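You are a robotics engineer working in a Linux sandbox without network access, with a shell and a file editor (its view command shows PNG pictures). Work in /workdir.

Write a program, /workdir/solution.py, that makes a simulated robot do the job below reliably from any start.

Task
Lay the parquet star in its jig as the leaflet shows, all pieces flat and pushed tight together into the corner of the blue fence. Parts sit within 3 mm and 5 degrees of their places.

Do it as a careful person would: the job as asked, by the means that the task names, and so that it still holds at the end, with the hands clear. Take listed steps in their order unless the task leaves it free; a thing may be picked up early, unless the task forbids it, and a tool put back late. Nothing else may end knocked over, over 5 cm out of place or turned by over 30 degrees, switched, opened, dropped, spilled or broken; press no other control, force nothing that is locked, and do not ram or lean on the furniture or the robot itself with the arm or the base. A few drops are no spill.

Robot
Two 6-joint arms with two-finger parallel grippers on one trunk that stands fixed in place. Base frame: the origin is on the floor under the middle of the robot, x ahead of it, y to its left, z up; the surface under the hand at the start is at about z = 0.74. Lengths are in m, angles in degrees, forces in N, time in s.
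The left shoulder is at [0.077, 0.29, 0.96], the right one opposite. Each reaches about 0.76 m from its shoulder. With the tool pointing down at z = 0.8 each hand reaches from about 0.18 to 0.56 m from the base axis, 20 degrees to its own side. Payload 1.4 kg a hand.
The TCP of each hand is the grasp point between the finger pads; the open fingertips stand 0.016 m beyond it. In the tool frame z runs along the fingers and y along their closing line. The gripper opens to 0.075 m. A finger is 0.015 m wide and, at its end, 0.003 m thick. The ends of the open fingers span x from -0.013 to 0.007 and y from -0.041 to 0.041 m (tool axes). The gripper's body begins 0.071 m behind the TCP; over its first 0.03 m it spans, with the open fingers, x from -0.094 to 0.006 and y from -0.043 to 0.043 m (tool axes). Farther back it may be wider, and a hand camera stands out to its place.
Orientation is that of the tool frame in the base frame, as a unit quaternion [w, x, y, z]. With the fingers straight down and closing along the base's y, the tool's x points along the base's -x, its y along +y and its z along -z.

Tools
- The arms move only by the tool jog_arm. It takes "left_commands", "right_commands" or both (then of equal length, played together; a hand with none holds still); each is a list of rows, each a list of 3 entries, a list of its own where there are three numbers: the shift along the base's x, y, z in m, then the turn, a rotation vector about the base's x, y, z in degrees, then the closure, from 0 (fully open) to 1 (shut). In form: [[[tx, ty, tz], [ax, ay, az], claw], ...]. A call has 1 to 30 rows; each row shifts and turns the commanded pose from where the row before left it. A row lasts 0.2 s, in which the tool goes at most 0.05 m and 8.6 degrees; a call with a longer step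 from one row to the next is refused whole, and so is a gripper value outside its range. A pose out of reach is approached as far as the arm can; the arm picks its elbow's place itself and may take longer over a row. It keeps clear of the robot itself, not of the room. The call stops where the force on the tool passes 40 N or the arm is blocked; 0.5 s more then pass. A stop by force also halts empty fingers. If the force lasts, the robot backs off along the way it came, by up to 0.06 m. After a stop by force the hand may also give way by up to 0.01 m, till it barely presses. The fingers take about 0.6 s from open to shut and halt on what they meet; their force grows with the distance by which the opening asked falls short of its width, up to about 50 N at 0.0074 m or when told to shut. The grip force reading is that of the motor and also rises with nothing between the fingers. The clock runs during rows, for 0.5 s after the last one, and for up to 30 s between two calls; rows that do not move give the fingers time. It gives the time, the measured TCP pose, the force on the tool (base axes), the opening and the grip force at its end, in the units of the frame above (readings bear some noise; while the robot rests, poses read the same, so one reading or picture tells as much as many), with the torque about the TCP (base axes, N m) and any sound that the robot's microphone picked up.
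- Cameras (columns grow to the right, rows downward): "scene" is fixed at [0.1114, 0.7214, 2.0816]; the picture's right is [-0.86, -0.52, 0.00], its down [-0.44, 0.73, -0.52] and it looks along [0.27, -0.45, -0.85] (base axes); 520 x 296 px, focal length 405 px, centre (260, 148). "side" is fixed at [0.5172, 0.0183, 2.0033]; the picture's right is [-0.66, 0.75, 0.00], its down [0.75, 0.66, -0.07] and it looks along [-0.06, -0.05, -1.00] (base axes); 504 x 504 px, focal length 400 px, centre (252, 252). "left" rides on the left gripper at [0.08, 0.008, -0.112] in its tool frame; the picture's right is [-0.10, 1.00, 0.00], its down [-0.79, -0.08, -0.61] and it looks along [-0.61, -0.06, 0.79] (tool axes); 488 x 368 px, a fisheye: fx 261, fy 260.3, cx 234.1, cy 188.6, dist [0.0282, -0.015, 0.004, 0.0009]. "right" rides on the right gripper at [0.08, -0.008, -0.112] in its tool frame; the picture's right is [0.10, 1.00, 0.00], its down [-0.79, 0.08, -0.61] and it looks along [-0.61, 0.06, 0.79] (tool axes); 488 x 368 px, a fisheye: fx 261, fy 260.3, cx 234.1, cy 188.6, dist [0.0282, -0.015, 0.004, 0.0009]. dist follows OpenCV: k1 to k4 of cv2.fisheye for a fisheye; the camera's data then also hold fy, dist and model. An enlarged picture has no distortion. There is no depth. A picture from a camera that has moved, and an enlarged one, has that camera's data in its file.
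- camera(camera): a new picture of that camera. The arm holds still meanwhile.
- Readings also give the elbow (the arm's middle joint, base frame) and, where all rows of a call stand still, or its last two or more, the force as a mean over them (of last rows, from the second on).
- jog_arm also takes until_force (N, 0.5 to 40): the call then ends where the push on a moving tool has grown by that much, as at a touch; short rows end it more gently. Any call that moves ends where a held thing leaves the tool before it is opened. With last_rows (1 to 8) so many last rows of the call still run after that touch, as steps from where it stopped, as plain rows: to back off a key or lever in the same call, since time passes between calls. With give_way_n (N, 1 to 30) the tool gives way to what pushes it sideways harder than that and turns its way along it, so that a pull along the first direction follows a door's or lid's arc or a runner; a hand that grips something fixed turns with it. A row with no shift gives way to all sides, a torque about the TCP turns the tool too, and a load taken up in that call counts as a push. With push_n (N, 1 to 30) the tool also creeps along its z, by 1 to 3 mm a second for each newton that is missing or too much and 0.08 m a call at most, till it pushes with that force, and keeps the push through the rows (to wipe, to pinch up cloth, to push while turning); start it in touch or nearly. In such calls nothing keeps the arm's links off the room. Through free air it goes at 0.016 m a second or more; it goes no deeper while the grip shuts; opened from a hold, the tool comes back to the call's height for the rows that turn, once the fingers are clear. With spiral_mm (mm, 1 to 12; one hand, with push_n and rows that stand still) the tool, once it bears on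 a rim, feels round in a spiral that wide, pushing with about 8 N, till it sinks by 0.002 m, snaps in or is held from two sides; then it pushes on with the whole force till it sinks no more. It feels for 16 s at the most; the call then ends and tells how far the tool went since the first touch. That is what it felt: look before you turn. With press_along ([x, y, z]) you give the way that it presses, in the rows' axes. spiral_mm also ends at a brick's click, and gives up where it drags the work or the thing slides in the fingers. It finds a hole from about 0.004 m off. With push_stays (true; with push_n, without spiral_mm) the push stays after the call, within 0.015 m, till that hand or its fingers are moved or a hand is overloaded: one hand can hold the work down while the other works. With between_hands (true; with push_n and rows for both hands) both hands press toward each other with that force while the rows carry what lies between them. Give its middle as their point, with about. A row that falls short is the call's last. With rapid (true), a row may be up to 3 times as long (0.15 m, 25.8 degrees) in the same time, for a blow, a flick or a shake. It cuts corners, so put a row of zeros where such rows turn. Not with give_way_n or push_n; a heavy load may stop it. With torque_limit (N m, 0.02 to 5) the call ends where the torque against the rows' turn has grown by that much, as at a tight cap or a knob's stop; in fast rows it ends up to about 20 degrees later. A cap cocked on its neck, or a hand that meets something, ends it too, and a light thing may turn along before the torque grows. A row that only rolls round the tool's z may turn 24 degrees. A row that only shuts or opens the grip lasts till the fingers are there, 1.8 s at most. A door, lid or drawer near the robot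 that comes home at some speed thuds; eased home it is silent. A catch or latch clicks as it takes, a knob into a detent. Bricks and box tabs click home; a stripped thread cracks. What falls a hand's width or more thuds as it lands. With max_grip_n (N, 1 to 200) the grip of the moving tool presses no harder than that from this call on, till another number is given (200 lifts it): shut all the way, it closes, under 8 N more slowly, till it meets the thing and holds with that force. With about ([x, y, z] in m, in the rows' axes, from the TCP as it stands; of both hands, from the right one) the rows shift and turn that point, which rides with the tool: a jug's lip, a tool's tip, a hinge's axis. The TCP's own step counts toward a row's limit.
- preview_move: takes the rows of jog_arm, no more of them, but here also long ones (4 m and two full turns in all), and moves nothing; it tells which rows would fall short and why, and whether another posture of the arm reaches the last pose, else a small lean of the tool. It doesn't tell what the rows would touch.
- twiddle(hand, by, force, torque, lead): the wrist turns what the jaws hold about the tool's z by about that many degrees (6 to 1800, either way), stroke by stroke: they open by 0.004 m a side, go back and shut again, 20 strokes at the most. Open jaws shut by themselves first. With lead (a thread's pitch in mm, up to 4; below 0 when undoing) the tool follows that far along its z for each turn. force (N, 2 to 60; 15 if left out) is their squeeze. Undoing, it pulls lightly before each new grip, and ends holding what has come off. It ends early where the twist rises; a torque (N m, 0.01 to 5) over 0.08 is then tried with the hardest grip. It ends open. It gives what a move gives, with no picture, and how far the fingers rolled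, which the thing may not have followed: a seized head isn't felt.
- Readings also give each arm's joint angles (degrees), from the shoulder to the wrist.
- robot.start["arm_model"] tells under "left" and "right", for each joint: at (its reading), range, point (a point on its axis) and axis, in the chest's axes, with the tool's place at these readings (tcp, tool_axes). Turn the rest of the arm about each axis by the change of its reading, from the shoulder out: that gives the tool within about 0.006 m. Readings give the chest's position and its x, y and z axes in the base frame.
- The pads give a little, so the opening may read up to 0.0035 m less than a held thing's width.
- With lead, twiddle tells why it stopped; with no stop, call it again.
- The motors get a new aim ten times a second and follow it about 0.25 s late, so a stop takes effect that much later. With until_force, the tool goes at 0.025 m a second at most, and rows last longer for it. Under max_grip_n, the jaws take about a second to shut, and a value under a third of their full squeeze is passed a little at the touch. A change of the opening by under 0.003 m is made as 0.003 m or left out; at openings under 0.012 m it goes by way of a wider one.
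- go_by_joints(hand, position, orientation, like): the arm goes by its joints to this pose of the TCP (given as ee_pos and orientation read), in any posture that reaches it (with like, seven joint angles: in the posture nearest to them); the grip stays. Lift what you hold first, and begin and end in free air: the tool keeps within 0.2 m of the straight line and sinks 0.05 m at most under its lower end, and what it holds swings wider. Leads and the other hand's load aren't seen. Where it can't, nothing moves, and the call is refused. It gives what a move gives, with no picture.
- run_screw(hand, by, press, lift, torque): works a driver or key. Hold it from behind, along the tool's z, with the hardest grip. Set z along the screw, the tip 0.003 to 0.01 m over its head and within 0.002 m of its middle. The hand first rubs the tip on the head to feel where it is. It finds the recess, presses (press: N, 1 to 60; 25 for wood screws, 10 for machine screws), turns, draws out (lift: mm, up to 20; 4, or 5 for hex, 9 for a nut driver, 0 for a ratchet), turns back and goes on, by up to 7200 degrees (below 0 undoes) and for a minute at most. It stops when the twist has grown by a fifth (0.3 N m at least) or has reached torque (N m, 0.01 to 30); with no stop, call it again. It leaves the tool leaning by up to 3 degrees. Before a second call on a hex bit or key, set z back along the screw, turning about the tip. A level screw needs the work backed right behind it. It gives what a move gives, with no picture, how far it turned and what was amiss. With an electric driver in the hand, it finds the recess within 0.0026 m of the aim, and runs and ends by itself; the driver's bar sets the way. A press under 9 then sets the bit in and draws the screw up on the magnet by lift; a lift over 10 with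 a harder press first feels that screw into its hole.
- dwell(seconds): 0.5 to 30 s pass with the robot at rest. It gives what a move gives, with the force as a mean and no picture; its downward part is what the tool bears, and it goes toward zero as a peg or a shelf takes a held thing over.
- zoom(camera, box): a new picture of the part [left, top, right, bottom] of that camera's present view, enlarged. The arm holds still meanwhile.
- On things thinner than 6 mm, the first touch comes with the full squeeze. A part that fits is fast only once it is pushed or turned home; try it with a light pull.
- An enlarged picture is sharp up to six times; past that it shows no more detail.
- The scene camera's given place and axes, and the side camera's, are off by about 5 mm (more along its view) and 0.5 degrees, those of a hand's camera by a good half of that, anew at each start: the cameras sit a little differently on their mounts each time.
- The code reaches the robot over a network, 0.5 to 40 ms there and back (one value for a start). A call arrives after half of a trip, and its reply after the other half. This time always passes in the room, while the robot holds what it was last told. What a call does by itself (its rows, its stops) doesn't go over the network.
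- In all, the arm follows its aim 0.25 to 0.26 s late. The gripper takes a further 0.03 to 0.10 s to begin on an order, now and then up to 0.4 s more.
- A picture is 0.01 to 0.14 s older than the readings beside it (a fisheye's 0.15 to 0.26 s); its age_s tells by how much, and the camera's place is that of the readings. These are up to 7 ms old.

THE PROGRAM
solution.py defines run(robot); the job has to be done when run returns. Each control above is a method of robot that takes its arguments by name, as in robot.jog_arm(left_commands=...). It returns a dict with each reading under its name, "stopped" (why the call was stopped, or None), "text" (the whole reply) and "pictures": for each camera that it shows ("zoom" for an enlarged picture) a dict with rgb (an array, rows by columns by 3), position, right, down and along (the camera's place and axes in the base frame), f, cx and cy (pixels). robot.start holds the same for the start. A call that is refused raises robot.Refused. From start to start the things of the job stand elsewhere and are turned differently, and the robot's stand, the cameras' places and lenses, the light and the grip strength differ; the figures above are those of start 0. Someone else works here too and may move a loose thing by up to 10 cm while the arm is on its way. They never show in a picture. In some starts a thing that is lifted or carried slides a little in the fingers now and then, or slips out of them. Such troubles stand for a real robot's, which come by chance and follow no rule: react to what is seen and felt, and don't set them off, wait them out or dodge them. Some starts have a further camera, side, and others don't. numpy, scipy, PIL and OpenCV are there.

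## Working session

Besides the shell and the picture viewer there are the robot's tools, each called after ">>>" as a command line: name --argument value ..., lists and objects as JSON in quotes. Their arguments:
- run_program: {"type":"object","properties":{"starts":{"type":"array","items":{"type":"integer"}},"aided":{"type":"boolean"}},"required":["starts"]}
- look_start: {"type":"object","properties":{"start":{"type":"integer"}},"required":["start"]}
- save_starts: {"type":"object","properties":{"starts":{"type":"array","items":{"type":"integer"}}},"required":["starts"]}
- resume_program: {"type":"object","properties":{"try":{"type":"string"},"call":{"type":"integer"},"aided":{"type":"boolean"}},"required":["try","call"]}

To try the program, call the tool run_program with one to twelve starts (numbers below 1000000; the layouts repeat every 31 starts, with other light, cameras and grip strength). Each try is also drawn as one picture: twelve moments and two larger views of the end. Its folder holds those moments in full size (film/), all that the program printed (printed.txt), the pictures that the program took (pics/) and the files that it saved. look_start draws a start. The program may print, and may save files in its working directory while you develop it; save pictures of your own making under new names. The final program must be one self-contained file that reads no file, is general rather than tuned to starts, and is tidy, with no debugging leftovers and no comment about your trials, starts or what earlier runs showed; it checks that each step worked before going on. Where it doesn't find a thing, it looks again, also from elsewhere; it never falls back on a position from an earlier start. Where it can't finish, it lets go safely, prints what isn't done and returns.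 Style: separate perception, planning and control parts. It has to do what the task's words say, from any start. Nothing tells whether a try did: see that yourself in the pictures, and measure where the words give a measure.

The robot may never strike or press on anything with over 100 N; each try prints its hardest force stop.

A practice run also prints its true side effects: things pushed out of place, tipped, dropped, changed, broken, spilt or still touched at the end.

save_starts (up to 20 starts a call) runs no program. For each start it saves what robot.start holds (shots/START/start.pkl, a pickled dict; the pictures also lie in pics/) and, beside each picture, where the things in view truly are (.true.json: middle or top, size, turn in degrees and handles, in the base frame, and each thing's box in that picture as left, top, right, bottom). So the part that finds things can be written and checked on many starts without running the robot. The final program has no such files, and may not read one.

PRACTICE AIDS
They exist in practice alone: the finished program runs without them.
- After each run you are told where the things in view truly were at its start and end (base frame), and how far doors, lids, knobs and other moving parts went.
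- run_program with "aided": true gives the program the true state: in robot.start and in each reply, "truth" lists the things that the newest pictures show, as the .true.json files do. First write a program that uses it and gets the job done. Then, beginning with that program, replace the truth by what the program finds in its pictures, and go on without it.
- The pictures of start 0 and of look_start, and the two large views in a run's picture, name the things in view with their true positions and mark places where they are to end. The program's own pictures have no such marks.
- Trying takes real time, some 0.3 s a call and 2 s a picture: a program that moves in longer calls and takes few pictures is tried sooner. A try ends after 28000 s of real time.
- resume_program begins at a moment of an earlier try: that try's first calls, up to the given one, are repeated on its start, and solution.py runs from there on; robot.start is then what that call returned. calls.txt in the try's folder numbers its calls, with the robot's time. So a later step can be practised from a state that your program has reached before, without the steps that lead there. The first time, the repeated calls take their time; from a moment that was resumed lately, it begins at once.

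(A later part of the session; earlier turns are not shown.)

```bash
cd /workdir; cat src/f_plan.py
```

```text
from e_slide import *

# ======================================================================================
# Planning: free room, ways through the air and viewpoints
# ======================================================================================

CRUISE = BOARD + THICKNESS + 15 * MM
FINGER_HEIGHT = 4.5 * MM
LEAST_JOINT_ROOM = 1 * DEG


class Room:
    """What the hands have to keep clear of."""

    def __init__(self, world, but=None):
        self.world = world
        self.pieces = [piece for piece in world.pieces if piece.present and piece is not but]
        self.board = placed(BOARD_OUTLINE, world.jig.pose)
        self.fences = [placed(fence, world.jig.pose) for fence in FENCES]
        self.prisms = ([(self.board, BOARD)] + [(fence, BOARD + FENCE_HEIGHT) for fence in self.fences]
                       + [(piece.outline, piece.level + THICKNESS) for piece in self.pieces])
        self.leaflet = world.leaflet.planes(world.jig)

    def walls(self, level):
        """The fixed things that stop a piece sliding at this level."""
        return self.fences if level == BOARD else [self.board, self.world.leaflet.outline(self.world.jig)]

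    def piece_gap(self, shape, poses, level):
        others = [piece.outline for piece in self.pieces if piece.level + THICKNESS > level]
        return least_gap(placed(shape.outline, poses), self.walls(level) + others)

    def finger_gap(self, postures, openings):
        gaps = np.full(postures.shape[:-1], np.inf)
        for level in {top for _, top in self.prisms}:
            prints, low = finger_prints(postures, openings, level + 2.5 * MM)
            apart = np.full(low.shape, np.inf)
            apart[low] = least_gap(prints[low], [outline for outline, top in self.prisms if top == level])
            gaps = np.minimum(gaps, apart.min(-1))
        return gaps

    def leaflet_gap(self, points):
        return (points @ self.leaflet[:, :3].T + self.leaflet[:, 3]).max(-1)

    def body_gap(self, postures):
        """The room between the gripper, but for its fingertips, and anything else."""
        points = apply(tool_frame(postures), BODY_POINTS)
        gaps = np.minimum(points[..., 2] - TABLE, self.leaflet_gap(points))
        low = points[..., 2] < CRUISE
        points, apart = points[low], gaps[low]
        for outline, top in self.prisms:
            apart = np.minimum(apart, np.maximum(outside(points[:, :2], outline) - 6 * MM, points[:, 2] - top))
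        gaps[low] = apart
        return np.minimum(gaps.min(-1), self.leaflet_gap(postures[..., :3]) - 8 * MM)

    def joint_room(self, hand, postures):
        return joint_room(self.world.joints_for(hand, tool_frame(postures))) - LEAST_JOINT_ROOM


def shifted(postures, by):
    by = np.asarray(by, float)
    return postures + np.pad(by, [(0, 0)] * (by.ndim - 1) + [(0, 6 - by.shape[-1])])


def cruising(postures, load=None):
    """The postures, raised as far as is needed to pass over the pieces."""
    points = np.vstack([HULL_POINTS, load.corners]) if load else HULL_POINTS
    lowest = apply(tool_frame(postures), points)[..., 2].min(-1)
    return shifted(postures, np.multiply.outer(np.maximum(CRUISE - lowest, 0), (0, 0, 1)))


def line(start, goal, stride):
    """Postures, one for each row, that lead straight to the goal with a gentle start and end."""
    change = np.r_[goal[:3] - start[:3], wrap(goal[3:] - start[3:])]
    time = np.linspace(0, 1, 3 + int(max(length(change[:3]) / stride, abs(change[3:]).max() / (3 * DEG))))[1:]
    return start + np.outer(time**2 * (3 - 2 * time), change)


def route(world, hand, start, goal, load=None):
    """Postures, one for each row, that swing a hand smoothly about its shoulder to the goal."""
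    middle = shoulder(hand)[:2]
    ends = np.array([start, goal])
    azimuths = bearing(ends[:, :2] - middle)
    ends[:, :2], ends[:, 3] = np.c_[azimuths, length(ends[:, :2] - middle)], wrap(ends[:, 3] - azimuths)
    span = (abs(ends[1] - ends[0]) / DEG * (1.5, 2.5, 2.5, 0.6, 1, 0.6)).max()
    room, options = Room(world) if world.jig else None, []
    for tuck in (0, 0.02, 0.05, 0.1, 0.16):
        time = np.linspace(0, 1, 3 + int(max(1.4 * np.sqrt(span), span / 3.5) + 40 * tuck))[1:]
        share = time**3 * (10 - 15 * time + 6 * time**2)
        path = ends[0] + np.outer(share, ends[1] - ends[0])
        radii = path[:, 1] - tuck * np.sin(np.pi * share)
        path[:, 3], path[:, :2] = path[:, 3] + path[:, 0], middle + radii[:, None] * direction(path[:, 0])
        path = cruising(path, load)
        if room is None:
            return path
        points = apply(tool_frame(path[:-1]), np.vstack([HULL_POINTS, load.corners]) if load else HULL_POINTS)
        fault = max(3 * MM - room.leaflet_gap(points).min(), 0) + 0.1 * max(-room.joint_room(hand, path[:-1]).min() - 3 * DEG, 0)
        if fault == 0:
            return path
        options.append((fault, path))
    return min(options, key=lambda option: option[0])[1]


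def viewpoint(world, hand, point, near, shunned=()):
    """A posture, not far from `near` and unlike those shunned, that sees a point steeply from above."""
    room = Room(world)
    azimuth = bearing(point[:2] - shoulder(hand)[:2])
    headings = np.r_[azimuth + np.arange(-60, 61, 20) * DEG, near[3]]
    heading, tilt, beyond, height = np.array(list(itertools.product(
        headings, np.arange(-10, 41, 10) * DEG, np.arange(-0.16, 0.07, 0.02), (0.05, 0.08, 0.12, 0.17)))).T
    postures = posture(point + raised(beyond[:, None] * direction(heading), height), heading, tilt)
    cameras = tool_frame(postures) @ world.mounts[hand]
    sight = point - cameras[:, :3, 3]
    slant = np.arccos(-sight[:, 2] / length(sight))
    above_middle = np.arcsin(-(sight * cameras[:, :3, 1]).sum(1) / length(sight))
    cost = ((slant / (25 * DEG)) ** 2 + ((length(sight) - 0.19) / 0.08) ** 2 + ((above_middle - 20 * DEG) / (7 * DEG)) ** 2
            + length(postures[:, :3] - near[:3]) / 0.15 + abs(wrap(heading - near[3])) / (60 * DEG))
    for other in shunned:
        cost += 4 * np.exp(-(length(postures[:, :3] - other[:3]) / 0.06) ** 2 - (wrap(heading - other[3]) / (30 * DEG)) ** 2)
    cost += 1e3 * np.maximum(8 * DEG - room.joint_room(hand, postures), 0)
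    best = np.argsort(cost)[:200]
    return postures[best[np.argmin(cost[best] + 1e4 * np.maximum(15 * MM - room.body_gap(postures[best]), 0))]]


# ======================================================================================
# Planning: gripping a piece and putting it down
# ======================================================================================

TILTS = np.array([-15, 0, 12, 24, 35, 45]) * DEG
GRIP_WIDTH = {MAPLE: SLANT, WALNUT: SLANT, SQUARE: SIDE, TRIANGLE: SLANT, STRIP: BORDER}
RELEASE = 2.5 * MM
PUT_DOWN_OFFSETS = np.array([0, 3, 6, 9, 12, 15, 19, 24, 30, 38, 48, 60, 75, 95, 120]) * MM
SECOND_CARRY = 4.0


def grip_table(headings, shifts=(0,), middle=(0, 0)):
    """Rows of (x, y, heading, cost) in a piece's frame; a shift moves the grip along its heading."""
    return np.array([(*(middle + shift * MM * direction(heading * DEG)), heading * DEG, (shift / 22) ** 2)
                     for heading in headings for shift in shifts])


GRIPS = {MAPLE: grip_table((22.5, -22.5, 157.5, -157.5)), WALNUT: grip_table((22.5, -22.5, 157.5, -157.5)),
         SQUARE: grip_table((0, 90, 180, -90), (0, -14)), TRIANGLE: grip_table((0, 180), middle=(0, SLANT / 6)),
         STRIP: grip_table((0, 180), (0, -18, 18, -36))}


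@dataclass
class Carry:
    """Grip a piece at one posture and put it down at a pose in the jig's frame."""
    hand: str
    piece: Thing
    posture: np.ndarray
    opening: float
    goal: np.ndarray
    final: bool
    cost: float


def grip_postures(shape, poses, level):
    """The postures that grip a piece lying at these poses, as (pose, grip, tilt, posture)."""
    headings = (poses[:, None, 2] + GRIPS[shape][:, 2])[..., None]
    lead = (9 * MM * TILTS - 3 * MM)[:, None] * direction(headings)
    heights = level + FINGER_HEIGHT + 6 * MM * abs(np.sin(TILTS))
    return posture(raised(placed(GRIPS[shape][:, :2], poses)[:, :, None] + lead, heights), headings, TILTS)


def grip_costs(room, shape, poses, level, margin):
    """The cost of having the fingers, this far off, round a piece, as (pose, hand, grip, tilt)."""
    postures = grip_postures(shape, poses, level)
    spare = np.stack([room.joint_room(hand, postures) for hand in HANDS], 1)
    usable = (spare > 0).any(1)
    gaps = np.full(usable.shape, -1.0)
    gaps[usable] = room.finger_gap(postures[usable], GRIP_WIDTH[shape] + 2 * margin)
    usable &= gaps > 0.5 * MM
    usable[usable] = room.body_gap(postures[usable]) > 3 * MM
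    costs = 2 * np.exp(-np.maximum(gaps, 0) / (2 * MM))[:, None] + np.exp(-np.maximum(spare, 0) / (6 * DEG))
    return np.where(usable[:, None] & (spare > 0), costs, np.inf)


def alike(shape, poses):
    """The poses, with those in which the piece looks the same, as (turn, pose, xy and yaw)."""
    return poses + np.multiply.outer(np.arange(0, 6, shape.period), (0, 0, 1))[:, None]


def put_down_choices(room, shape, target):
    """For each (hand, grip, tilt) the best pose from which the piece can slide to target, and its cost."""
    jig = room.world.jig.pose
    offsets = -np.array([(u, v, 0) for u, v in itertools.product(PUT_DOWN_OFFSETS, repeat=2)])
    way = compose(jig, target + np.linspace(1, 0, 10)[:, None, None] * offsets)
    gaps = room.piece_gap(shape, way, BOARD)
    usable = (gaps[0] > 2 * MM) & (gaps.min(0) > min(gaps[-1, 0], 0) - MM) & (outside(way[0, :, :2], room.board) < -16 * MM)
    if not usable.any():
        return None, np.full((len(HANDS), len(GRIPS[shape]), len(TILTS)), np.inf)
    costs = length(offsets) / (14 * MM) + 3 * np.exp(-np.maximum(gaps[0], 0) / (2.5 * MM))
    costs = costs[usable, None, None, None] + grip_costs(room, shape, way[0, usable], BOARD, RELEASE)
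    return (target + offsets[usable])[costs.argmin(0)], costs.min(0)


def resting_places(room, shape, rng, count=160):
    """Poses, among the pieces' first places or on the board, at which one has room all round."""
    area = room.world.work_area
    poses = rng.uniform((*area.min(0), -np.pi), (*area.max(0), np.pi), (8000, 3))
    poses = poses[(length(poses[:, :2] - (0.2, 0)) < 0.42) & (outside(poses[:, :2], area) < -shape.radius / 3)]
    on_board = outside(placed(shape.outline, poses), room.board).max(1) < 0.4 * shape.radius - 15 * MM
    for level, among in ((BOARD, poses[on_board]), (TABLE, poses[~on_board])):
        yield level, among[room.piece_gap(shape, among, level) > 15 * MM][:count]


def plan_carry(world, piece, target, rng, hands=tuple(HANDS), direct=False):
    """The cheapest way to bring a piece near its target, if need be by way of a resting place.

    With no target, the piece is only taken off the board.
    """
    room, shape = Room(world, but=piece), piece.shape
    poses = alike(shape, piece.pose)[:, 0]
    handling = GRIPS[shape][:, 3, None] + 0.5 * ((TILTS - 10 * DEG) / (30 * DEG)) ** 2
    picks = grip_costs(room, shape, poses, piece.level, 3 * MM) + handling
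    picks[:, [hand not in hands for hand in HANDS]] = np.inf
    if np.isinf(picks).all():
        return None
    options = []
    if target is not None:
        goals, puts = put_down_choices(room, shape, target)
        if goals is None:
            return None
        costs = picks + puts
        choice = np.unravel_index(costs.argmin(), costs.shape)
        options.append((costs[choice], choice, goals[choice[1:]], True))
    if target is None or not direct and options[0][0] > (puts + handling).min() + SECOND_CARRY:
        for level, places in resting_places(room, shape, rng):
            if not len(places) or (target is None and level == BOARD):
                continue
            places = alike(shape, places)
            there = grip_costs(room, shape, places.reshape(-1, 3), level, 6 * MM).reshape(places.shape[:2] + picks.shape[1:])
            onward = 0 if target is None else (there + handling + puts).min((0, 2, 3, 4))
            onward = onward + SECOND_CARRY + length(places[0, :, :2] - (0.35, 0)) / 0.3
            costs = picks[None] + (there[0] + onward[:, None, None, None])[:, None]
            place, *choice = np.unravel_index(costs.argmin(), costs.shape)
            options.append((costs.min(), choice, relative(world.jig.pose, places[0, place]), False))
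    cost, (turned, hand, grip, tilt), goal, final = min(options, key=lambda option: option[0], default=(np.inf, [0] * 4, 0, 0))
    if np.isinf(cost):
        return None
    at = grip_postures(shape, poses, piece.level)[turned, grip, tilt]
    margin = 3 * MM + np.clip(room.finger_gap(at[None], GRIP_WIDTH[shape] + 6 * MM)[0] / 2 - MM, 0, 6 * MM)
    goal = goal - (0, 0, turned * shape.period)
    return Carry(list(HANDS)[hand], piece, at, min(GRIP_WIDTH[shape] + 2 * margin, MAX_OPENING), goal, final, cost)


def holding(load, pose, level):
    """The posture at which a load lies at this pose."""
    return upright_posture(lying(pose, level) @ inverse(load.grasp)) * (1, 1, 1, 1, 1, 0)


# ======================================================================================
# Planning: pushes, chosen by trying many in the simulation
# ======================================================================================

PIECE, HAND, WAY, SIDEWAYS, HEADING, TILT, ROLL, OPENING, RUN_UP = range(9)
PUSH_JIGGLE = np.array([0, 0, 7 * DEG, 3 * MM, 4 * DEG, 2 * DEG, 0, 0, 0.5 * MM])


@dataclass
class Push:
    """Lower the fingertips at a posture and move them level; `outcome` holds the poses expected."""
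    hand: str
    piece: Thing
    posture: np.ndarray
    opening: float
    stroke: np.ndarray
    outcome: dict
    gain: float


class PushSearch:
    """Looks for the push after which cost(poses of the pieces) is least."""

    def __init__(self, world, pieces, cost, longest, rng):
        self.room, self.pieces, self.cost, self.rng = Room(world), pieces, cost, rng
        self.level, self.steps = pieces[0].level, int(longest / SLIDE_STEP)
        self.poses = np.array([piece.pose for piece in pieces])
        self.outlines = np.array([piece.outline for piece in pieces])

    def draw(self, shares, ways, scatter, hands, count=3000):
        """Random pushes on the pieces, each about along its way."""
        rng, rows = self.rng, np.arange(count)
        pushes = np.zeros((count, 9))
        pushes[:, PIECE] = piece = rng.choice(len(shares), count, p=shares / shares.sum())
        pushes[:, HAND] = hand = rng.choice([list(HANDS).index(name) for name in hands], count)
        pushes[:, WAY] = way = ways[piece] + rng.normal(0, scatter, count)
        outlines = self.outlines[piece] - self.poses[piece, None, :2]
        sideways = cross(direction(way)[:, None], outlines)
        share = np.where(rng.random(count) < 0.5, rng.normal(0, 0.2, count), rng.uniform(-1, 1, count))
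        pushes[:, SIDEWAYS] = abs(share) * np.where(share > 0, sideways.max(1), sideways.min(1))
        faces, sides = -normals(outlines), length(np.roll(outlines, -1, 1) - outlines)
        face = ((faces * direction(way)[:, None]).sum(-1) * (sides > MM) + rng.uniform(0, 0.4, (count, 4))).argmax(1)
        offset = self.poses[piece, :2] - np.array([shoulder(name)[:2] for name in HANDS])[hand]
        style = rng.choice(4, count, p=(0.4, 0.15, 0.3, 0.15))
        square_on = bearing(faces[rows, face]) + np.pi * rng.integers(0, 2, count) + np.pi / 2 * (style == 1)
        pushes[:, HEADING] = np.where(style < 2, square_on, bearing(offset) + rng.normal(0, 20 * DEG, count))
        pushes[:, TILT] = np.clip((length(offset) - 0.45) * 3.6 + rng.normal(0.1, 0.22, count), -10 * DEG, 50 * DEG)
        widest = np.clip(sides[rows, face] - 18 * MM, 14 * MM, MAX_OPENING)
        pushes[:, OPENING] = (style == 0) * (rng.random(count) < 0.8) * widest * rng.choice((0.75, 1), count)
        stretched = (length(offset) > 0.63) & (style != 0) & (rng.random(count) < (length(offset) - 0.6) / 0.1)
        pushes[stretched, HEADING] = (bearing(offset) + rng.normal(0, 6 * DEG, count))[stretched]
        pushes[stretched, TILT] = rng.uniform(45, 66, stretched.sum()) * DEG
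        pushes[stretched, ROLL] = rng.uniform(-90, 90, stretched.sum()) * DEG
        pushes[:, RUN_UP] = rng.uniform(3 * MM, 7 * MM, count)
        return pushes

    def prepare(self, pushes, most):
        """The pushes that a hand can make, with their first postures, longest strokes and effort."""
        ways, piece = direction(pushes[:, WAY]), pushes[:, PIECE].astype(int)
        starts = posture(np.zeros(3), *pushes[:, [HEADING, TILT, ROLL]].T)
        tips = apply(tool_frame(starts)[:, None], finger_corners(pushes[:, OPENING])[:, :, 0])
        starts[:, 2] = self.level + FINGER_HEIGHT + MM - tips[..., 2].min((1, 2))
        prints, _ = finger_prints(starts, pushes[:, OPENING], self.level + THICKNESS)
        starts[:, :2] = self.poses[piece, :2] + pushes[:, [SIDEWAYS]] * ways[:, ::-1] * (-1, 1) - 0.17 * ways
        for _ in range(7):
            apart = gap(prints + starts[:, None, None, :2], self.outlines[piece, None]).min(1)
            starts[:, :2] += (apart - pushes[:, RUN_UP])[:, None] * ways
        keep = np.flatnonzero(apart < pushes[:, RUN_UP] + MM)
        keep = keep[self.reachable(pushes[keep], starts[keep])]
        gaps = self.room.finger_gap(starts[keep], pushes[keep, OPENING])
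        keep, gaps = keep[gaps > MM][:most], gaps[gaps > MM][:most]
        pushes, starts = pushes[keep], starts[keep]
        marks = np.linspace(0, self.steps, 8)
        path = shifted(starts[:, None], SLIDE_STEP * marks[:, None] * ways[keep, None])
        free = np.cumprod(self.reachable(pushes, path) & (self.room.body_gap(path) > 3 * MM), 1).sum(1)
        effort = np.exp(-gaps / (1.5 * MM)) + 0.1 * abs(pushes[:, ROLL]) + 0.1 * np.maximum(pushes[:, TILT] - 0.6, 0)
        return pushes[free > 1], starts[free > 1], marks[free - 1][free > 1], effort[free > 1]

    def reachable(self, pushes, postures):
        able = np.zeros(postures.shape[:-1], bool)
        for index, hand in enumerate(HANDS):
            able[pushes[:, HAND] == index] = self.room.joint_room(hand, postures[pushes[:, HAND] == index]) > 0
        return able

    def rate(self, pushes, starts, longest, effort, repeats=1):
        """The cost after each push and each step of it, over repeats with errors, and the poses."""
        errors = self.rng.normal(0, 1, (repeats, 3)) * (np.arange(repeats) > 0)[:, None]
        prints, _ = finger_prints(starts, pushes[:, OPENING], self.level + THICKNESS)
        prints = prints + 1.3 * MM * errors[:, None, None, None, :2]
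        poses = slide([piece.shape for piece in self.pieces], self.poses, self.room.walls(self.level),
                      prints.reshape(-1, 2, 4, 2), np.tile(direction(pushes[:, WAY]), (repeats, 1)), self.steps + 1,
                      np.repeat(np.exp(0.35 * errors[:, 2]), len(pushes)))
        costs = self.cost(poses).reshape(repeats, len(pushes), -1).mean(0)
        steps = np.arange(self.steps + 1)
        costs = sum(share * costs[:, np.maximum(steps + lag, 0)] for lag, share in zip(range(-3, 2), (0.1, 0.2, 0.3, 0.3, 0.1)))
        return np.where(steps <= longest[:, None], costs + effort[:, None] + 0.025 * steps, np.inf), poses

    def best(self, pushes):
        """The best of these pushes and of their neighbours, or None if no hand can make any."""
        for most, kept in ((200, 10), (110, 8)):
            batch = self.prepare(pushes, most)
            if not len(batch[0]):
                return None
            leaders = np.argsort(self.rate(*batch)[0].min(1))[:kept]
            batch = [part[leaders] for part in batch]
            jiggled = np.tile(batch[0], (30, 1))
            pushes = np.vstack([batch[0], jiggled + self.rng.normal(0, 1, jiggled.shape) * PUSH_JIGGLE])
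        costs, poses = self.rate(*batch, repeats=9)
        index, step = np.unravel_index(costs.argmin(), costs.shape)
        push, start = batch[0][index], batch[1][index]
        return Push(list(HANDS)[int(push[HAND])], self.pieces[int(push[PIECE])], start, push[OPENING],
                    step * SLIDE_STEP * direction(push[WAY]), dict(zip(self.pieces, poses[index, max(step - 1, 0)])),
                    float(self.cost(self.poses[None, None])[0, 0] - costs.min()))


def misfit(shape, poses, target):
    """About how far a piece's corners are from where they belong."""
    return np.hypot(length(poses[..., :2] - target[:2]), 0.7 * shape.radius * wrap(poses[..., 2] - target[2], shape.period))


def plan_seating(world, targets, rng, hands=tuple(HANDS)):
    """The push that brings pieces nearest to their targets, given as (pose, tolerance) in the room."""
    pieces = list(targets) + [piece for piece in world.pieces if piece.present and piece.level == BOARD and piece not in targets]

    def cost(poses):
        return sum(np.hypot(misfit(piece.shape, poses[:, :, i], target), tolerance) / MM
                   for i, (piece, (target, tolerance)) in enumerate(targets.items()))

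    errors = np.array([misfit(piece.shape, piece.pose, target) for piece, (target, _) in targets.items()])
    ways = np.array([bearing(target[:2] - piece.pose[:2] + MM) for piece, (target, _) in targets.items()])
    search = PushSearch(world, pieces, cost, min(errors.max() * 1.2 + 22 * MM, 80 * MM), rng)
    return search.best(search.draw(errors**2, ways, 30 * DEG, hands))


def grip_reach():
    """How far from its shoulder a hand grips, for headings from 0 to 180 degrees off the arm's."""
    radii = np.arange(0.3, 0.75, 0.004)
    tips = raised(shoulder("left")[:2] + np.outer(radii, (1, 0)), TABLE + 8 * MM)[:, None, None]
    postures = posture(tips, np.arange(0, 181, 5)[:, None] * DEG, TILTS)
    return (radii[:, None] * (joint_room(backward("left", tool_frame(postures))) > LEAST_JOINT_ROOM).any(-1)).max(0)


GRIP_REACH = grip_reach()


def grip_lack(shape, poses, others, margin):
    """About how far a piece has to move before a hand can grip it among these outlines."""
    points, headings = placed(GRIPS[shape][:, :2], poses), poses[..., None, 2] + GRIPS[shape][:, 2]
    arms = points - np.array([shoulder(hand)[:2] for hand in HANDS]).reshape((2,) + (1,) * (points.ndim - 1) + (2,))
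    reach = np.interp(abs(wrap(headings - bearing(arms))), np.arange(0, 181, 5) * DEG, GRIP_REACH)
    too_far = np.maximum(np.maximum(length(arms) + margin - reach, 0.17 + margin - length(arms)), 0).min(0)
    pads = np.array(list(itertools.product((-14 * MM, 0, 14 * MM), np.array([-1, 1]) * (GRIP_WIDTH[shape] / 2 + 5 * MM))))
    pads = (points[..., None, :] + rotated(pads, headings[..., None])).reshape(poses.shape[:-1] + (-1, 2))
    across = normals(others)
    apart = (across @ pads.swapaxes(-1, -2)[..., None, :, :] - (across * others).sum(-1)[..., None]).max(-2).min(-2)
    cramped = np.maximum(5 * MM + margin / 2 - apart.reshape(headings.shape + (-1,)).min(-1), 0)
    return (too_far + 1.5 * cramped + 8 * MM * GRIPS[shape][:, 3]).min(-1)


def plan_fetch(world, piece, margin, rng, hands=tuple(HANDS)):
    """The push that brings a piece nearest to where it can be gripped."""
    pieces = [piece] + [other for other in world.pieces if other is not piece and other.present
                        and other.level == piece.level and gap(other.outline, piece.outline) < 0.11]
    walls = Room(world).walls(piece.level)
    shoulders = np.array([shoulder(hand)[:2] for hand in HANDS])

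    def remoteness(poses):
        beyond = np.maximum(length(poses[..., None, :2] - shoulders).min(-1) - 0.64, 0)
        return 1.5 * beyond + 3 * np.maximum(outside(poses[..., :2], world.work_area) + 10 * MM, 0)

    def cost(poses):
        some = poses[:, ::3]
        others = [placed(other.shape.outline, some[:, :, i]) for i, other in enumerate(pieces) if i]
        others = np.stack(others + [np.broadcast_to(wall, some.shape[:2] + wall.shape) for wall in walls], 2)
        shoved = length(some[:, :, 1:, :2] - search.poses[1:, :2]).sum(-1) * (0.1 if piece.level == TABLE else 1)
        total = grip_lack(piece.shape, some[:, :, 0], others, margin) + remoteness(some).sum(-1) + shoved
        return np.repeat(total, 3, 1)[:, :poses.shape[1]] / (3 * MM)

    search = PushSearch(world, pieces, cost, 84 * MM, rng)
    shares = np.array([4.0] + [gap(other.outline, piece.outline) < 15 * MM for other in pieces[1:]])
    return search.best(search.draw(shares, np.full(len(pieces), np.pi), 80 * DEG, hands, 5000))
```

```bash
cd /workdir; cat src/g_control.py src/h_job.py
```

```text
from f_plan import *

# ======================================================================================
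# Control: moving an arm, gripping, putting down and pushing
# ======================================================================================

ROWS_PER_CALL = 30
BLOCKED = 6 * MM


class Arm:
    """Moves one arm so that its tool truly follows postures, as far as the world knows its errors."""

    def __init__(self, robot, world, hand):
        self.robot, self.world, self.hand = robot, world, hand
        self.take(robot.start)
        self.aim, self.asked, self.load = self.reading, self.opening, None
        self.posture = self.present_posture()

    def take(self, reply):
        self.reading, self.opening = read_tool(reply, self.hand), reply[self.hand + "_gripper_width"]

    @property
    def tool(self):
        return self.world.tool(self.hand, self.reading)

    @property
    def lag(self):
        """How far the fingertips are from where they were sent."""
        return fingertips(self.tool) - self.posture[:3]

    def present_posture(self):
        return upright_posture(self.tool)

    def play(self, postures, rest=1):
        """Sends the tool through postures, a row each, and tells whether it got to the end."""
        closure, rows = float(np.clip(1 - self.asked / MAX_OPENING, 0, 1)), []
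        if len(postures):
            self.posture = postures[-1]
            for aim in forward(self.hand, self.world.joints_for(self.hand, tool_frame(postures))):
                shift, spin = aim[:3, 3] - self.aim[:3, 3], rotation_vector(aim[:3, :3] @ self.aim[:3, :3].T) / DEG
                parts = 1 + int(max(length(shift) / 0.049, length(spin) / 8.5))
                rows += [[(shift / parts).tolist(), (spin / parts).tolist(), closure]] * parts
                self.aim = aim
        rows += [[[0, 0, 0], [0, 0, 0], closure]] * rest
        for first in range(0, len(rows), ROWS_PER_CALL):
            reply = self.robot.jog_arm(**{self.hand + "_commands": rows[first:first + ROWS_PER_CALL]})
            self.take(reply)
            if reply["stopped"]:
                self.aim, self.posture = self.reading, self.present_posture()
                return False
        return True

    def straight(self, goal, stride=9 * MM, rest=1):
        return self.play(line(self.posture, goal, stride), rest)

    def travel(self, goal, opening=None):
        """Rises clear of the pieces and goes to a posture in free air."""
        top = cruising(self.posture, self.load)
        rise = line(self.posture, top, 12 * MM) if top[2] > self.posture[2] + MM else np.zeros((0, 6))
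        if opening is not None and abs(opening - self.asked) > MM:
            if len(rise) and not self.play(rise, 0):
                return False
            rise, self.asked = rise[:0], opening
        return self.play(np.vstack([rise, route(self.world, self.hand, top, goal, self.load)]), 2)

    def lower(self, goal):
        """Comes down to a posture and tells whether nothing was in the way."""
        return self.straight(goal) and self.lag[2] < BLOCKED

    def set_opening(self, opening):
        self.asked = opening
        self.play([])

    def look(self, calibrate=False):
        view = View(self.robot.camera(camera=self.hand)["pictures"][self.hand])
        if calibrate:
            self.world.calibrate_mount(self.hand, view, self.opening)
        self.world.observe(self.hand, view, self.reading, self.opening, self.load)
        return view

    def holds(self, shape):
        return -5 * MM < self.opening - GRIP_WIDTH[shape] < 2.5 * MM

    def pick(self, plan):
        """Grips a piece; if that fails, the fingers are open again."""
        if not (self.travel(cruising(plan.posture), plan.opening) and self.lower(plan.posture)):
            return False
        planned = tool_frame(plan.posture)
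        slip = (inverse(self.tool) @ planned)[:3, 3] * (1, 0, 1)
        self.set_opening(0)
        if not self.holds(plan.piece.shape):
            self.set_opening(plan.opening)
            return False
        self.load = Load(plan.piece, frame(slip) @ inverse(planned) @ plan.piece.frame)
        plan.piece.present, plan.piece.in_hand = False, True
        return True

    def put_down(self, goal):
        """Lowers the load to a pose in the jig's frame, and tells whether it got there."""
        def there():
            pose = compose(self.world.jig.pose, goal)
            return holding(self.load, pose, self.world.level_at(pose[:2]))

        for _ in range(2):
            if not (self.travel(cruising(there(), self.load)) and self.holds(self.load.piece.shape)):
                return False
            self.look()
            if length(there()[:2] - self.posture[:2]) > 1.5 * MM:
                self.straight(cruising(there(), self.load))
            if self.lower(shifted(there(), (0, 0, -MM))):
                return True
        return False

    def let_go(self, spread):
        """Opens the fingers a little and notes that the load lies under them."""
        load, self.load = self.load, None
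        self.world.put(load.piece, flat_pose(self.tool @ load.grasp), spread)
        self.set_opening(GRIP_WIDTH[load.piece.shape] + 2 * RELEASE)

    def push(self, plan):
        """Makes a push and draws back from the piece; tells whether the fingers got down to it."""
        if not (self.travel(cruising(plan.posture), plan.opening) and self.lower(plan.posture)):
            return False
        way = plan.stroke / max(length(plan.stroke), MM)
        if self.straight(shifted(plan.posture, plan.stroke), 6 * MM):
            back = min(4 * MM - min(self.lag[:2] @ way, 0), length(plan.stroke))
            self.straight(shifted(self.posture, -back * way), rest=0)
        return True
from g_control import *

# ======================================================================================
# The job
# ======================================================================================

# Views of the table for the left hand, mirrored for the right: x, y, z, heading, tilt.
SURVEY = [(0.45, 0.17, 0.93, -20, 10), (0.52, 0.15, 0.91, -35, 18), (0.60, 0.34, 0.93, 0, 28), (0.50, 0.36, 0.93, 0, 10),
          (0.38, 0.18, 0.93, -10, 0), (0.38, 0.45, 0.93, 5, 0), (0.26, 0.36, 0.95, 0, 0)]
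WIDER_SURVEY = [(0.26, 0.14, 0.93, -25, 0), (0.26, 0.56, 0.93, 25, 0), (0.42, 0.60, 0.92, 30, 5), (0.54, 0.54, 0.92, 20, 22),
                (0.63, 0.40, 0.88, -5, 35), (0.60, 0.20, 0.90, -20, 32), (0.50, 0.30, 0.90, -50, 15), (0.36, 0.02, 0.92, -30, 5)]
PARKED = (0.26, 0.42, 0.95, 0, 0)
SEATED = 1.3 * MM
ACCEPTABLE = 2.4 * MM
STEPS_PER_SLOT = 30


def sided(hand, view):
    x, y, z, heading, tilt = view
    return posture((x, y * HANDS[hand], z), heading * HANDS[hand] * DEG, tilt * DEG)


class Unfinished(Exception):
    """The job cannot be brought to its end."""


class Job:
    def __init__(self, robot):
        self.world = World(robot.start)
        self.arms = {hand: Arm(robot, self.world, hand) for hand in HANDS}
        self.arm = self.arms["right"]
        self.rng = np.random.default_rng(0)
        self.laid = {}
        self.setbacks = {}

    def use(self, hand):
        """Makes this the working arm, with the other out of its way."""
        if hand != self.arm.hand:
            self.park(self.arm)
            self.arm = self.arms[hand]
        return self.arm

    def park(self, arm):
        goal = sided(arm.hand, PARKED)
        if length(goal[:3] - arm.posture[:3]) > 0.1:
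            arm.travel(goal)

    # ---- looking

    def all_found(self):
        return self.world.jig and sum(piece.present for piece in self.world.pieces) >= len(SLOTS)

    def survey(self):
        for hand in HANDS:
            arm = self.use(hand)
            for index, view in enumerate(SURVEY):
                arm.travel(sided(hand, view), MAX_OPENING)
                picture = arm.look(calibrate=index == 0)
                if self.world.jig and index < 4:
                    self.world.leaflet.watch(picture, self.world.jig)
        self.search_table(WIDER_SURVEY)
        if not self.world.jig:
            raise Unfinished("the jig was not found")
        self.world.note_area()

    def search_table(self, views):
        """Looks from more places, each time a little differently, till every piece is found."""
        for hand in sorted(HANDS, key=lambda hand: hand != self.arm.hand):
            for view in views:
                if self.all_found():
                    return
                self.use(hand).travel(sided(hand, view + self.rng.uniform(-1, 1, 5) * (0.015, 0.03, 0.01, 12, 2)))
                self.arm.look()

    def inspect(self, hand, piece, near=None, tries=3):
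        """Looks at where a piece should be, from elsewhere if need be; tells whether it was seen."""
        arm, tried = self.use(hand), []
        for _ in range(tries):
            point = raised(piece.pose[:2], piece.level + THICKNESS)
            tried.append(viewpoint(self.world, hand, point, arm.posture if near is None else near, tried))
            arm.travel(tried[-1])
            arm.look()
            if piece.seen_at == self.world.pictures:
                return True
            self.world.loosen(piece, UNSURE / 2)
        piece.present = False
        return False

    def just_seen(self, hand, piece):
        """Whether this hand's last picture, taken close by, showed the piece."""
        return (hand == self.arm.hand and piece.seen_at == self.world.pictures
                and length(self.arm.posture[:2] - piece.pose[:2]) < 0.12)

    def checked(self, planner):
        """A plan that is made, or made anew, after a close look with the hand that is to act."""
        plan = planner(tuple(HANDS), None)
        if plan is None or self.just_seen(plan.hand, plan.piece):
            return plan, plan is None
        if not self.inspect(plan.hand, plan.piece, plan.posture):
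            return None, False
        return planner((plan.hand,), plan.piece), False

    # ---- acting

    def carry(self, plan):
        """Carries a piece and tells whether it was put down where planned."""
        arm, piece = self.use(plan.hand), plan.piece
        if not arm.pick(plan):
            self.world.loosen(piece, UNSURE / 2)
            self.inspect(plan.hand, piece)
            return False
        done = arm.put_down(plan.goal)
        if not done and arm.holds(piece.shape):
            arm.travel(cruising(plan.posture, arm.load))
            arm.lower(plan.posture)
        arm.let_go(UNSURE / 4 if done else 2 * UNSURE)
        return self.inspect(plan.hand, piece) and done

    def push(self, plan):
        pushed = self.use(plan.hand).push(plan)
        for piece, pose in plan.outcome.items():
            way = misfit(piece.shape, pose, piece.pose)
            if pushed:
                self.world.state[piece.index] = pose
            slack = (1.5 * MM if piece is plan.piece else 0.3 * MM) + 0.25 * way
            self.world.loosen(piece, slack * np.array([1, 1, 1.5 / piece.shape.radius]))
        self.inspect(plan.hand, plan.piece)

    # ---- the pattern

    def target(self, slot):
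        """A slot's pose in the jig's frame for now."""
        if slot.leeway:
            later = SLOTS[SLOTS.index(slot) + 2]
            if later not in self.laid or self.error(later) > 3 * MM:
                return slot.pose - (slot.leeway, 0, 0)
        return slot.pose

    def error(self, slot):
        return misfit(slot.shape, relative(self.world.jig.pose, self.laid[slot].pose), self.target(slot))

    def tolerance(self, slot):
        return 1.0 if self.target(slot) is slot.pose else 3.0

    def loose_pieces(self):
        return [piece for piece in self.world.pieces if piece.present and piece not in self.laid.values()]

    def setback(self, what):
        self.setbacks[what] = self.setbacks.get(what, 0) + 1
        return self.setbacks[what]

    def fetch(self, pieces):
        """Pushes one of these pieces toward where it can be gripped."""
        def lack(piece):
            others = [other.outline for other in self.world.pieces if other.present and other is not piece]
            return grip_lack(piece.shape, piece.pose, np.array(others), 0) + 10 * MM * self.setbacks.get(piece, 0)

        piece = min(pieces, key=lack)
        margin = min(10 + 4 * self.setback(piece), 30) * MM
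        plan, _ = self.checked(lambda hands, _: plan_fetch(self.world, piece, margin, self.rng, hands) if piece.present else None)
        if plan:
            self.push(plan)

    def move(self, pieces, target):
        """Takes one step toward having one of these pieces at target, or off the board with none.

        Gives the piece once it has been put down there.
        """
        def planner(hands, chosen):
            plans = [plan_carry(self.world, piece, target, self.rng, hands) for piece in ([chosen] if chosen else pieces)]
            return min(filter(None, plans), key=lambda plan: plan.cost + self.setbacks.get(plan.piece, 0) / 2, default=None)

        plan, hopeless = self.checked(planner)
        if hopeless:
            self.fetch(pieces)
        elif plan and self.carry(plan):
            return plan.piece if plan.final else None
        elif plan:
            self.setback(plan.piece)
        return None

    def fill(self, slot):
        """Takes one step toward having a piece at this slot."""
        loose = self.loose_pieces()
        kin = [piece for piece in loose if piece.shape is slot.shape]
        place = compose(self.world.jig.pose, slot.pose)
        in_the_way = [piece for piece in loose if piece.level == BOARD
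                      and gap(piece.outline, placed(slot.shape.outline, place)) < 45 * MM]
        if not kin:
            self.search_table(SURVEY + WIDER_SURVEY)
        elif any(piece not in kin for piece in in_the_way) or len(in_the_way) > 1:
            self.move(in_the_way, None)
        elif in_the_way and misfit(slot.shape, in_the_way[0].pose, place) < 25 * MM and self.setback((slot, "taken")) < 3:
            self.laid[slot] = in_the_way[0]
        elif piece := self.move(in_the_way or kin, self.target(slot)):
            self.laid[slot] = piece

    def tighten(self):
        """Takes one step toward having the laid pieces in their places; tells whether any was left."""
        def planner(hands, _):
            targets = {piece: (compose(self.world.jig.pose, self.target(slot)), 0.6 * MM * self.tolerance(slot) ** 1.5)
                       for slot, piece in self.laid.items() if piece.present}
            plan = plan_seating(self.world, targets, self.rng, hands)
            return plan if plan and plan.gain > 0.3 else None

        worst = max(self.laid, key=lambda slot: self.error(slot) / self.tolerance(slot))
        error = self.error(worst) / self.tolerance(worst)
        if error < SEATED:
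            return False
        plan, hopeless = self.checked(planner)
        if plan:
            self.push(plan)
        elif hopeless and error < ACCEPTABLE:
            return False
        elif hopeless and self.setback(worst) % 3 == 0:
            self.move([self.laid.pop(worst)], self.target(worst))
        return True

    def check_laid(self):
        """Looks for laid pieces that have gone missing, and forgets those that have left the board."""
        for slot, piece in list(self.laid.items()):
            if not (piece.present or self.inspect(self.arm.hand, piece)) or piece.level != BOARD:
                del self.laid[slot]

    def complete(self, slots):
        """Works till these slots are filled and tight."""
        for _ in range(STEPS_PER_SLOT):
            self.check_laid()
            empty = [slot for slot in slots if slot not in self.laid]
            if empty:
                self.fill(empty[0])
            elif not self.tighten():
                return
        raise Unfinished(f"piece {len(slots)} of {len(SLOTS)} ({slots[-1].shape.name}) could not be laid")

    def do(self):
        self.survey()
        for count in range(1, len(SLOTS) + 1):
            self.complete(SLOTS[:count])


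def run(robot):
    job = Job(robot)
    try:
        job.do()
        print("The parquet star is laid.")
    except Unfinished as reason:
        print(f"Not done: {reason}.")
    job.park(job.arm)
```

```bash
cd /workdir; cat dev/tracing.py dev/real.py dev/rp.py dev/m.py dev/t27.py solution.py; ls runs; nproc; free -g
```

```text
# development tracing: wraps the program's methods, writes log.txt
import sys,time,pickle,copyreg,traceback,functools,os
import h_job as H
from h_job import *
import h_job,g_control,f_plan
np.set_printoptions(suppress=True,linewidth=200,precision=1)
SH={s.name:s for s in PIECE_SHAPES+(JIG,)}
def _shape(n): return SH[n]
copyreg.pickle(Shape,lambda s:(_shape,(s.name,)))
def _slot(i): return SLOTS[i]
copyreg.pickle(Slot,lambda s:(_slot,(SLOTS.index(s),)))
NAMES='A B S1 T1 T2 D1 D2 D4 D3 S2 S3 D6 D5 D8 D7 S4 T3 T4 C D'.split()
LOG=[None]; T0=[time.time()]; COUNT={}
def log(*a):
    print('%4d'%(time.time()-T0[0]),*a,file=LOG[0],flush=True)
def nm(p): return {'m':'m','w':'w','o':'s','c':'t','a':'r','j':'J'}[p.shape.name[0]]+(str(p.world.pieces.index(p)) if p.shape is not JIG else '')
def ps(p): return '(%.0f,%.0f,%.0f)'%(p[0]*1e3,p[1]*1e3,wrap(p[2])/DEG)
def pp(P): return '(%.0f,%.0f,%.0f h%.0f t%.0f r%.0f)'%(*(P[:3]*1e3),wrap(P[3])/DEG,P[4]/DEG,P[5]/DEG)
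def errs(job,all=False):
    out=[]
    for s,p in job.laid.items():
        e=relative(job.world.jig.pose,p.pose)-job.target(s)
        if all or job.error(s)>1.0*MM: out.append('%s(%.1f,%.1f,%.1f)'%(NAMES[SLOTS.index(s)],e[0]*1e3,e[1]*1e3,wrap(e[2],s.shape.period)/DEG))
    return ' '.join(out)
def wrapm(cls,name,before=None,after=None):
    f=getattr(cls,name)
    @functools.wraps(f)
    def g(self,*a,**k):
        c=before(self,*a,**k) if before else None; r=f(self,*a,**k)
        if after: after(self,r,c,*a,**k)
        return r
    setattr(cls,name,g)
def count(k): COUNT[k]=COUNT.get(k,0)+1
wrapm(Job,'complete',lambda j,s:log('=====',NAMES[len(s)-1]))
wrapm(Job,'carry',lambda j,p:(count('carry'),log('CARRY',p.hand,nm(p.piece),ps(p.piece.pose),pp(p.posture),'open %.0f'%(p.opening*1e3),'->',ps(p.goal),'final' if p.final else 'STAGE','cost %.1f'%p.cost)),
      lambda j,r,c,p:log('   carried',r,'off',((relative(j.world.jig.pose,p.piece.pose)-p.goal)[:2]*1e3),'%.1f'%(wrap(relative(j.world.jig.pose,p.piece.pose)[2]-p.goal[2],p.piece.shape.period)/DEG)))
wrapm(Job,'push',lambda j,p:(count('push'),log('PUSH',p.hand,nm(p.piece),ps(p.piece.pose),pp(p.posture),'open %.0f'%(p.opening*1e3),'by',(p.stroke*1e3).round(),'gain %.1f'%p.gain,'expect',ps(p.outcome[p.piece]))),
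      lambda j,r,c,p:log('   pushed',ps(p.piece.pose),'miss',(p.piece.pose-p.outcome[p.piece])[:2]*1e3,'%.1f'%(wrap((p.piece.pose-p.outcome[p.piece])[2],p.piece.shape.period)/DEG),'|',errs(j)))
wrapm(Job,'fetch',lambda j,p:(count('fetch'),log('fetch',[nm(q) for q in p])))
wrapm(Job,'search_table',lambda j,p:None if j.all_found() else (count('search'),log('SEARCH, have',sum(p.present for p in j.world.pieces))))
def main(robot,Job_=Job,upto=None,logfile='log.txt'):
    LOG[0]=open(logfile,'w'); T0[0]=time.time(); COUNT.clear(); job=Job_(robot); c0=time.process_time(); res='DONE'
    if upto: del SLOTS[upto:]
    try: job.do()
    except Unfinished as e: res='UNFINISHED '+str(e)
    except Exception: res='CRASH '+traceback.format_exc()[-700:]
    log(res,COUNT,'cpu %.0f'%(time.process_time()-c0)); log(errs(job,True))
    try: job.park(job.arm)
    except Exception: pass
    return job,res+' %s cpu %.0f max err %.1f'%(COUNT,time.process_time()-c0,max([job.error(s) for s in job.laid]+[0])*1e3)
# tracing for runs on the simulated robot
from tracing import *
from t12 import draw
import copy
N=[0]; SNAP=True
def before_obs(W,hand,view,reading,opening,load=None):
    N[0]+=1
    if SNAP:
        pic=dict(PIC[0]); pic['rgb']=cv2.imencode('.png',pic['rgb'])[1]
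        pickle.dump((W,hand,pic,reading,opening,load),open('snap/%03d.pkl'%N[0],'wb'))
    return fingertips(W.tool(hand,reading)),{p:(p.pose,p.present) for p in W.pieces},load and load.grasp
def after_obs(W,r,c,hand,view,reading,opening,load=None):
    d=(fingertips(view.camera@inverse(view.mount))-c[0])*1e3; ev=[]
    for p in W.pieces:
        if p not in c[1]: ev.append('+'+nm(p)+ps(p.pose))
        elif c[1][p][1] and not p.present: ev.append('LOST %s %.2f'%(nm(p),p.score))
        elif p.present and not c[1][p][1]: ev.append('FOUND '+nm(p)+ps(p.pose))
        elif p.present and misfit(p.shape,p.pose,c[1][p][0])>4*MM: ev.append('%s moved %.0f'%(nm(p),misfit(p.shape,p.pose,c[1][p][0])*1e3))
    if load: ev.append('held %.2f %s %.1f'%(load.score,((load.grasp-c[2])[:3,3]*1e3),rotation_vector(load.grasp[:3,:3]@c[2][:3,:3].T)[1]/DEG))
    seen=[p for p in W.things if p.seen_at==W.pictures]
    log('      pic',N[0],hand[0],'tip',d,'seen',len(seen),'%.2f'%np.mean([p.score for p in seen] or [0]),'J%.2f'%W.jig.score if W.jig in seen else '',' '.join(ev))
    im=PIC[0]['rgb'].copy()
    for p in W.things: draw(view,im,p.shape,p.pose,p.level,(0,255,0) if p.seen_at==W.pictures else (255,0,255))
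    if load:
        P=view.pixels(apply(inverse(view.mount)@load.grasp,raised(along(closed(load.piece.shape.outline),.004)[0],THICKNESS))); cv2.polylines(im,[np.int32(P*16)],True,(0,255,255),1,cv2.LINE_AA,4)
    cv2.imwrite('%d.png'%N[0],im[...,::-1])
PIC=[None]
wrapm(View,'__init__',lambda v,pic:PIC.__setitem__(0,pic))
wrapm(World,'observe',before_obs,after_obs)
wrapm(Arm,'take',None,lambda a,r,c,reply:(setattr(a,'reply',reply),reply.get('stopped') and log('   STOPPED',reply['stopped'])))
wrapm(Arm,'lower',None,lambda a,r,c,g:log('    lower',r,a.lag*1e3,'F',np.array(a.reply[a.hand+'_contact_force'])))
wrapm(Arm,'straight',None,lambda a,r,c,g,stride=0,rest=1:stride==6*MM and log('    stroke lag',a.lag*1e3,'F',np.array(a.reply[a.hand+'_contact_force'])))
wrapm(Arm,'pick',None,lambda a,r,c,p:log('    picked',r,'%.1f'%(a.opening*1e3)))
def go(robot,upto=None):
    os.makedirs('snap',exist_ok=True); job,res=main(robot,upto=upto); print(res); pickle.dump(job.world,open('world.pkl','wb'))
    for cam in ('side','scene'):
        try:
            v=View(robot.start['pictures'][cam]); c=v.pixels(v.local(raised(placed(np.array([[-.122,-.122]]),job.world.jig.pose),BOARD)))[0]
            r=robot.zoom(camera=cam,box=[int(x) for x in np.r_[c-60,c+60]]); cv2.imwrite('end.png',r['pictures']['zoom']['rgb'][...,::-1]); break
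        except Exception: pass
# replay helpers for snapshots
import sys; sys.path[:0]=['/workdir/src','/workdir/dev']
from tracing import *
from t12 import draw
from view import mosaic
def snap(run,n):
    W,hand,pic,reading,opening,load=pickle.load(open('/workdir/runs/%s/snap/%03d.pkl'%(run,n),'rb')); pic['rgb']=cv2.imdecode(pic['rgb'],1)
    v=View(pic); v.rgb=pic['rgb']; return W,hand,v,reading,opening,load
def annotate(W,v,k=1):
    im=cv2.resize(v.rgb,None,fx=k,fy=k,interpolation=cv2.INTER_CUBIC)
    for p in W.things: draw(v,im,p.shape,p.pose,p.level,(0,255,0) if p.seen_at==W.pictures else (255,0,255),k)
    return im
import sys,cv2; sys.path[:0]=['/workdir/dev']
from view import mosaic
d=sys.argv[1]; cols=int(sys.argv[2]); names=sys.argv[3:]
ims=[cv2.imread('/workdir/runs/%s/%s.png'%(d,n))[...,::-1].copy() for n in names]
for im,n in zip(ims,names): cv2.putText(im,n,(4,14),0,.5,(255,255,0),1)
mosaic(ims,cols)
from rp import *
ims=[]
for n in (1,3,4,10,11,13):
    W,h,v,r,o,l=snap('016_start0',n); W.pieces=[p for p in W.pieces if p.shape is not STRIP]
    def disc(self,view,plan,free,shape,level):
        if shape is not STRIP or level!=TABLE: return
        places=plan.likely_places(shape,free)
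        for pose in plan.best_poses(shape,places,np.arange(0,shape.period,3*DEG),6):
            p=fit_piece(view,shape,pose,level,self.solids(view)); L=inverse(view.camera)@lying(p,level); a=appraise(view,shape,L,self.solids(view))
            E=Edges.visible(view,[shape],[L],self.solids(view)); s=E.support(view,[L]); end=abs(E.tangents[:,1])>.5; top=E.points[:,2]>.01
            c=view.sample(view.pixels(apply(L,raised(shape.core,.019))))
            print(n,ps(pose),ps(p),np.round(a,2).tolist(),'long top/bot, end top/bot',[round(float(s[m].mean()),2) if m.any() else None for m in(~end&top,~end&~top,end&top,end&~top)],np.median(c,0).astype(float).round(2).tolist())
            if a[1]>.5: draw(view,view.rgb,shape,p,level,(0,255,255))
    World.discover=disc; W.observe(h,v,r,o,l); ims.append(v.rgb)
mosaic(ims,3)
import sys; sys.path[:0]=['/workdir/dev','/workdir/src']
import real
def run(robot): real.go(robot,7)
003_start0
004_start6
005_start6
006_start6
007_start6
008_start6
009_start6
010_start0
010_start2
010_start4
010_start40
010_start5
010_start9
011_start0
012_start2
012_start4
012_start40
012_start9
013_start4
014_start3
014_start5
015_start3
016_start0
2
               total        used        free      shared  buff/cache   available
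Mem:               3           0           3           0           0           3
Swap:              0           0           0
```

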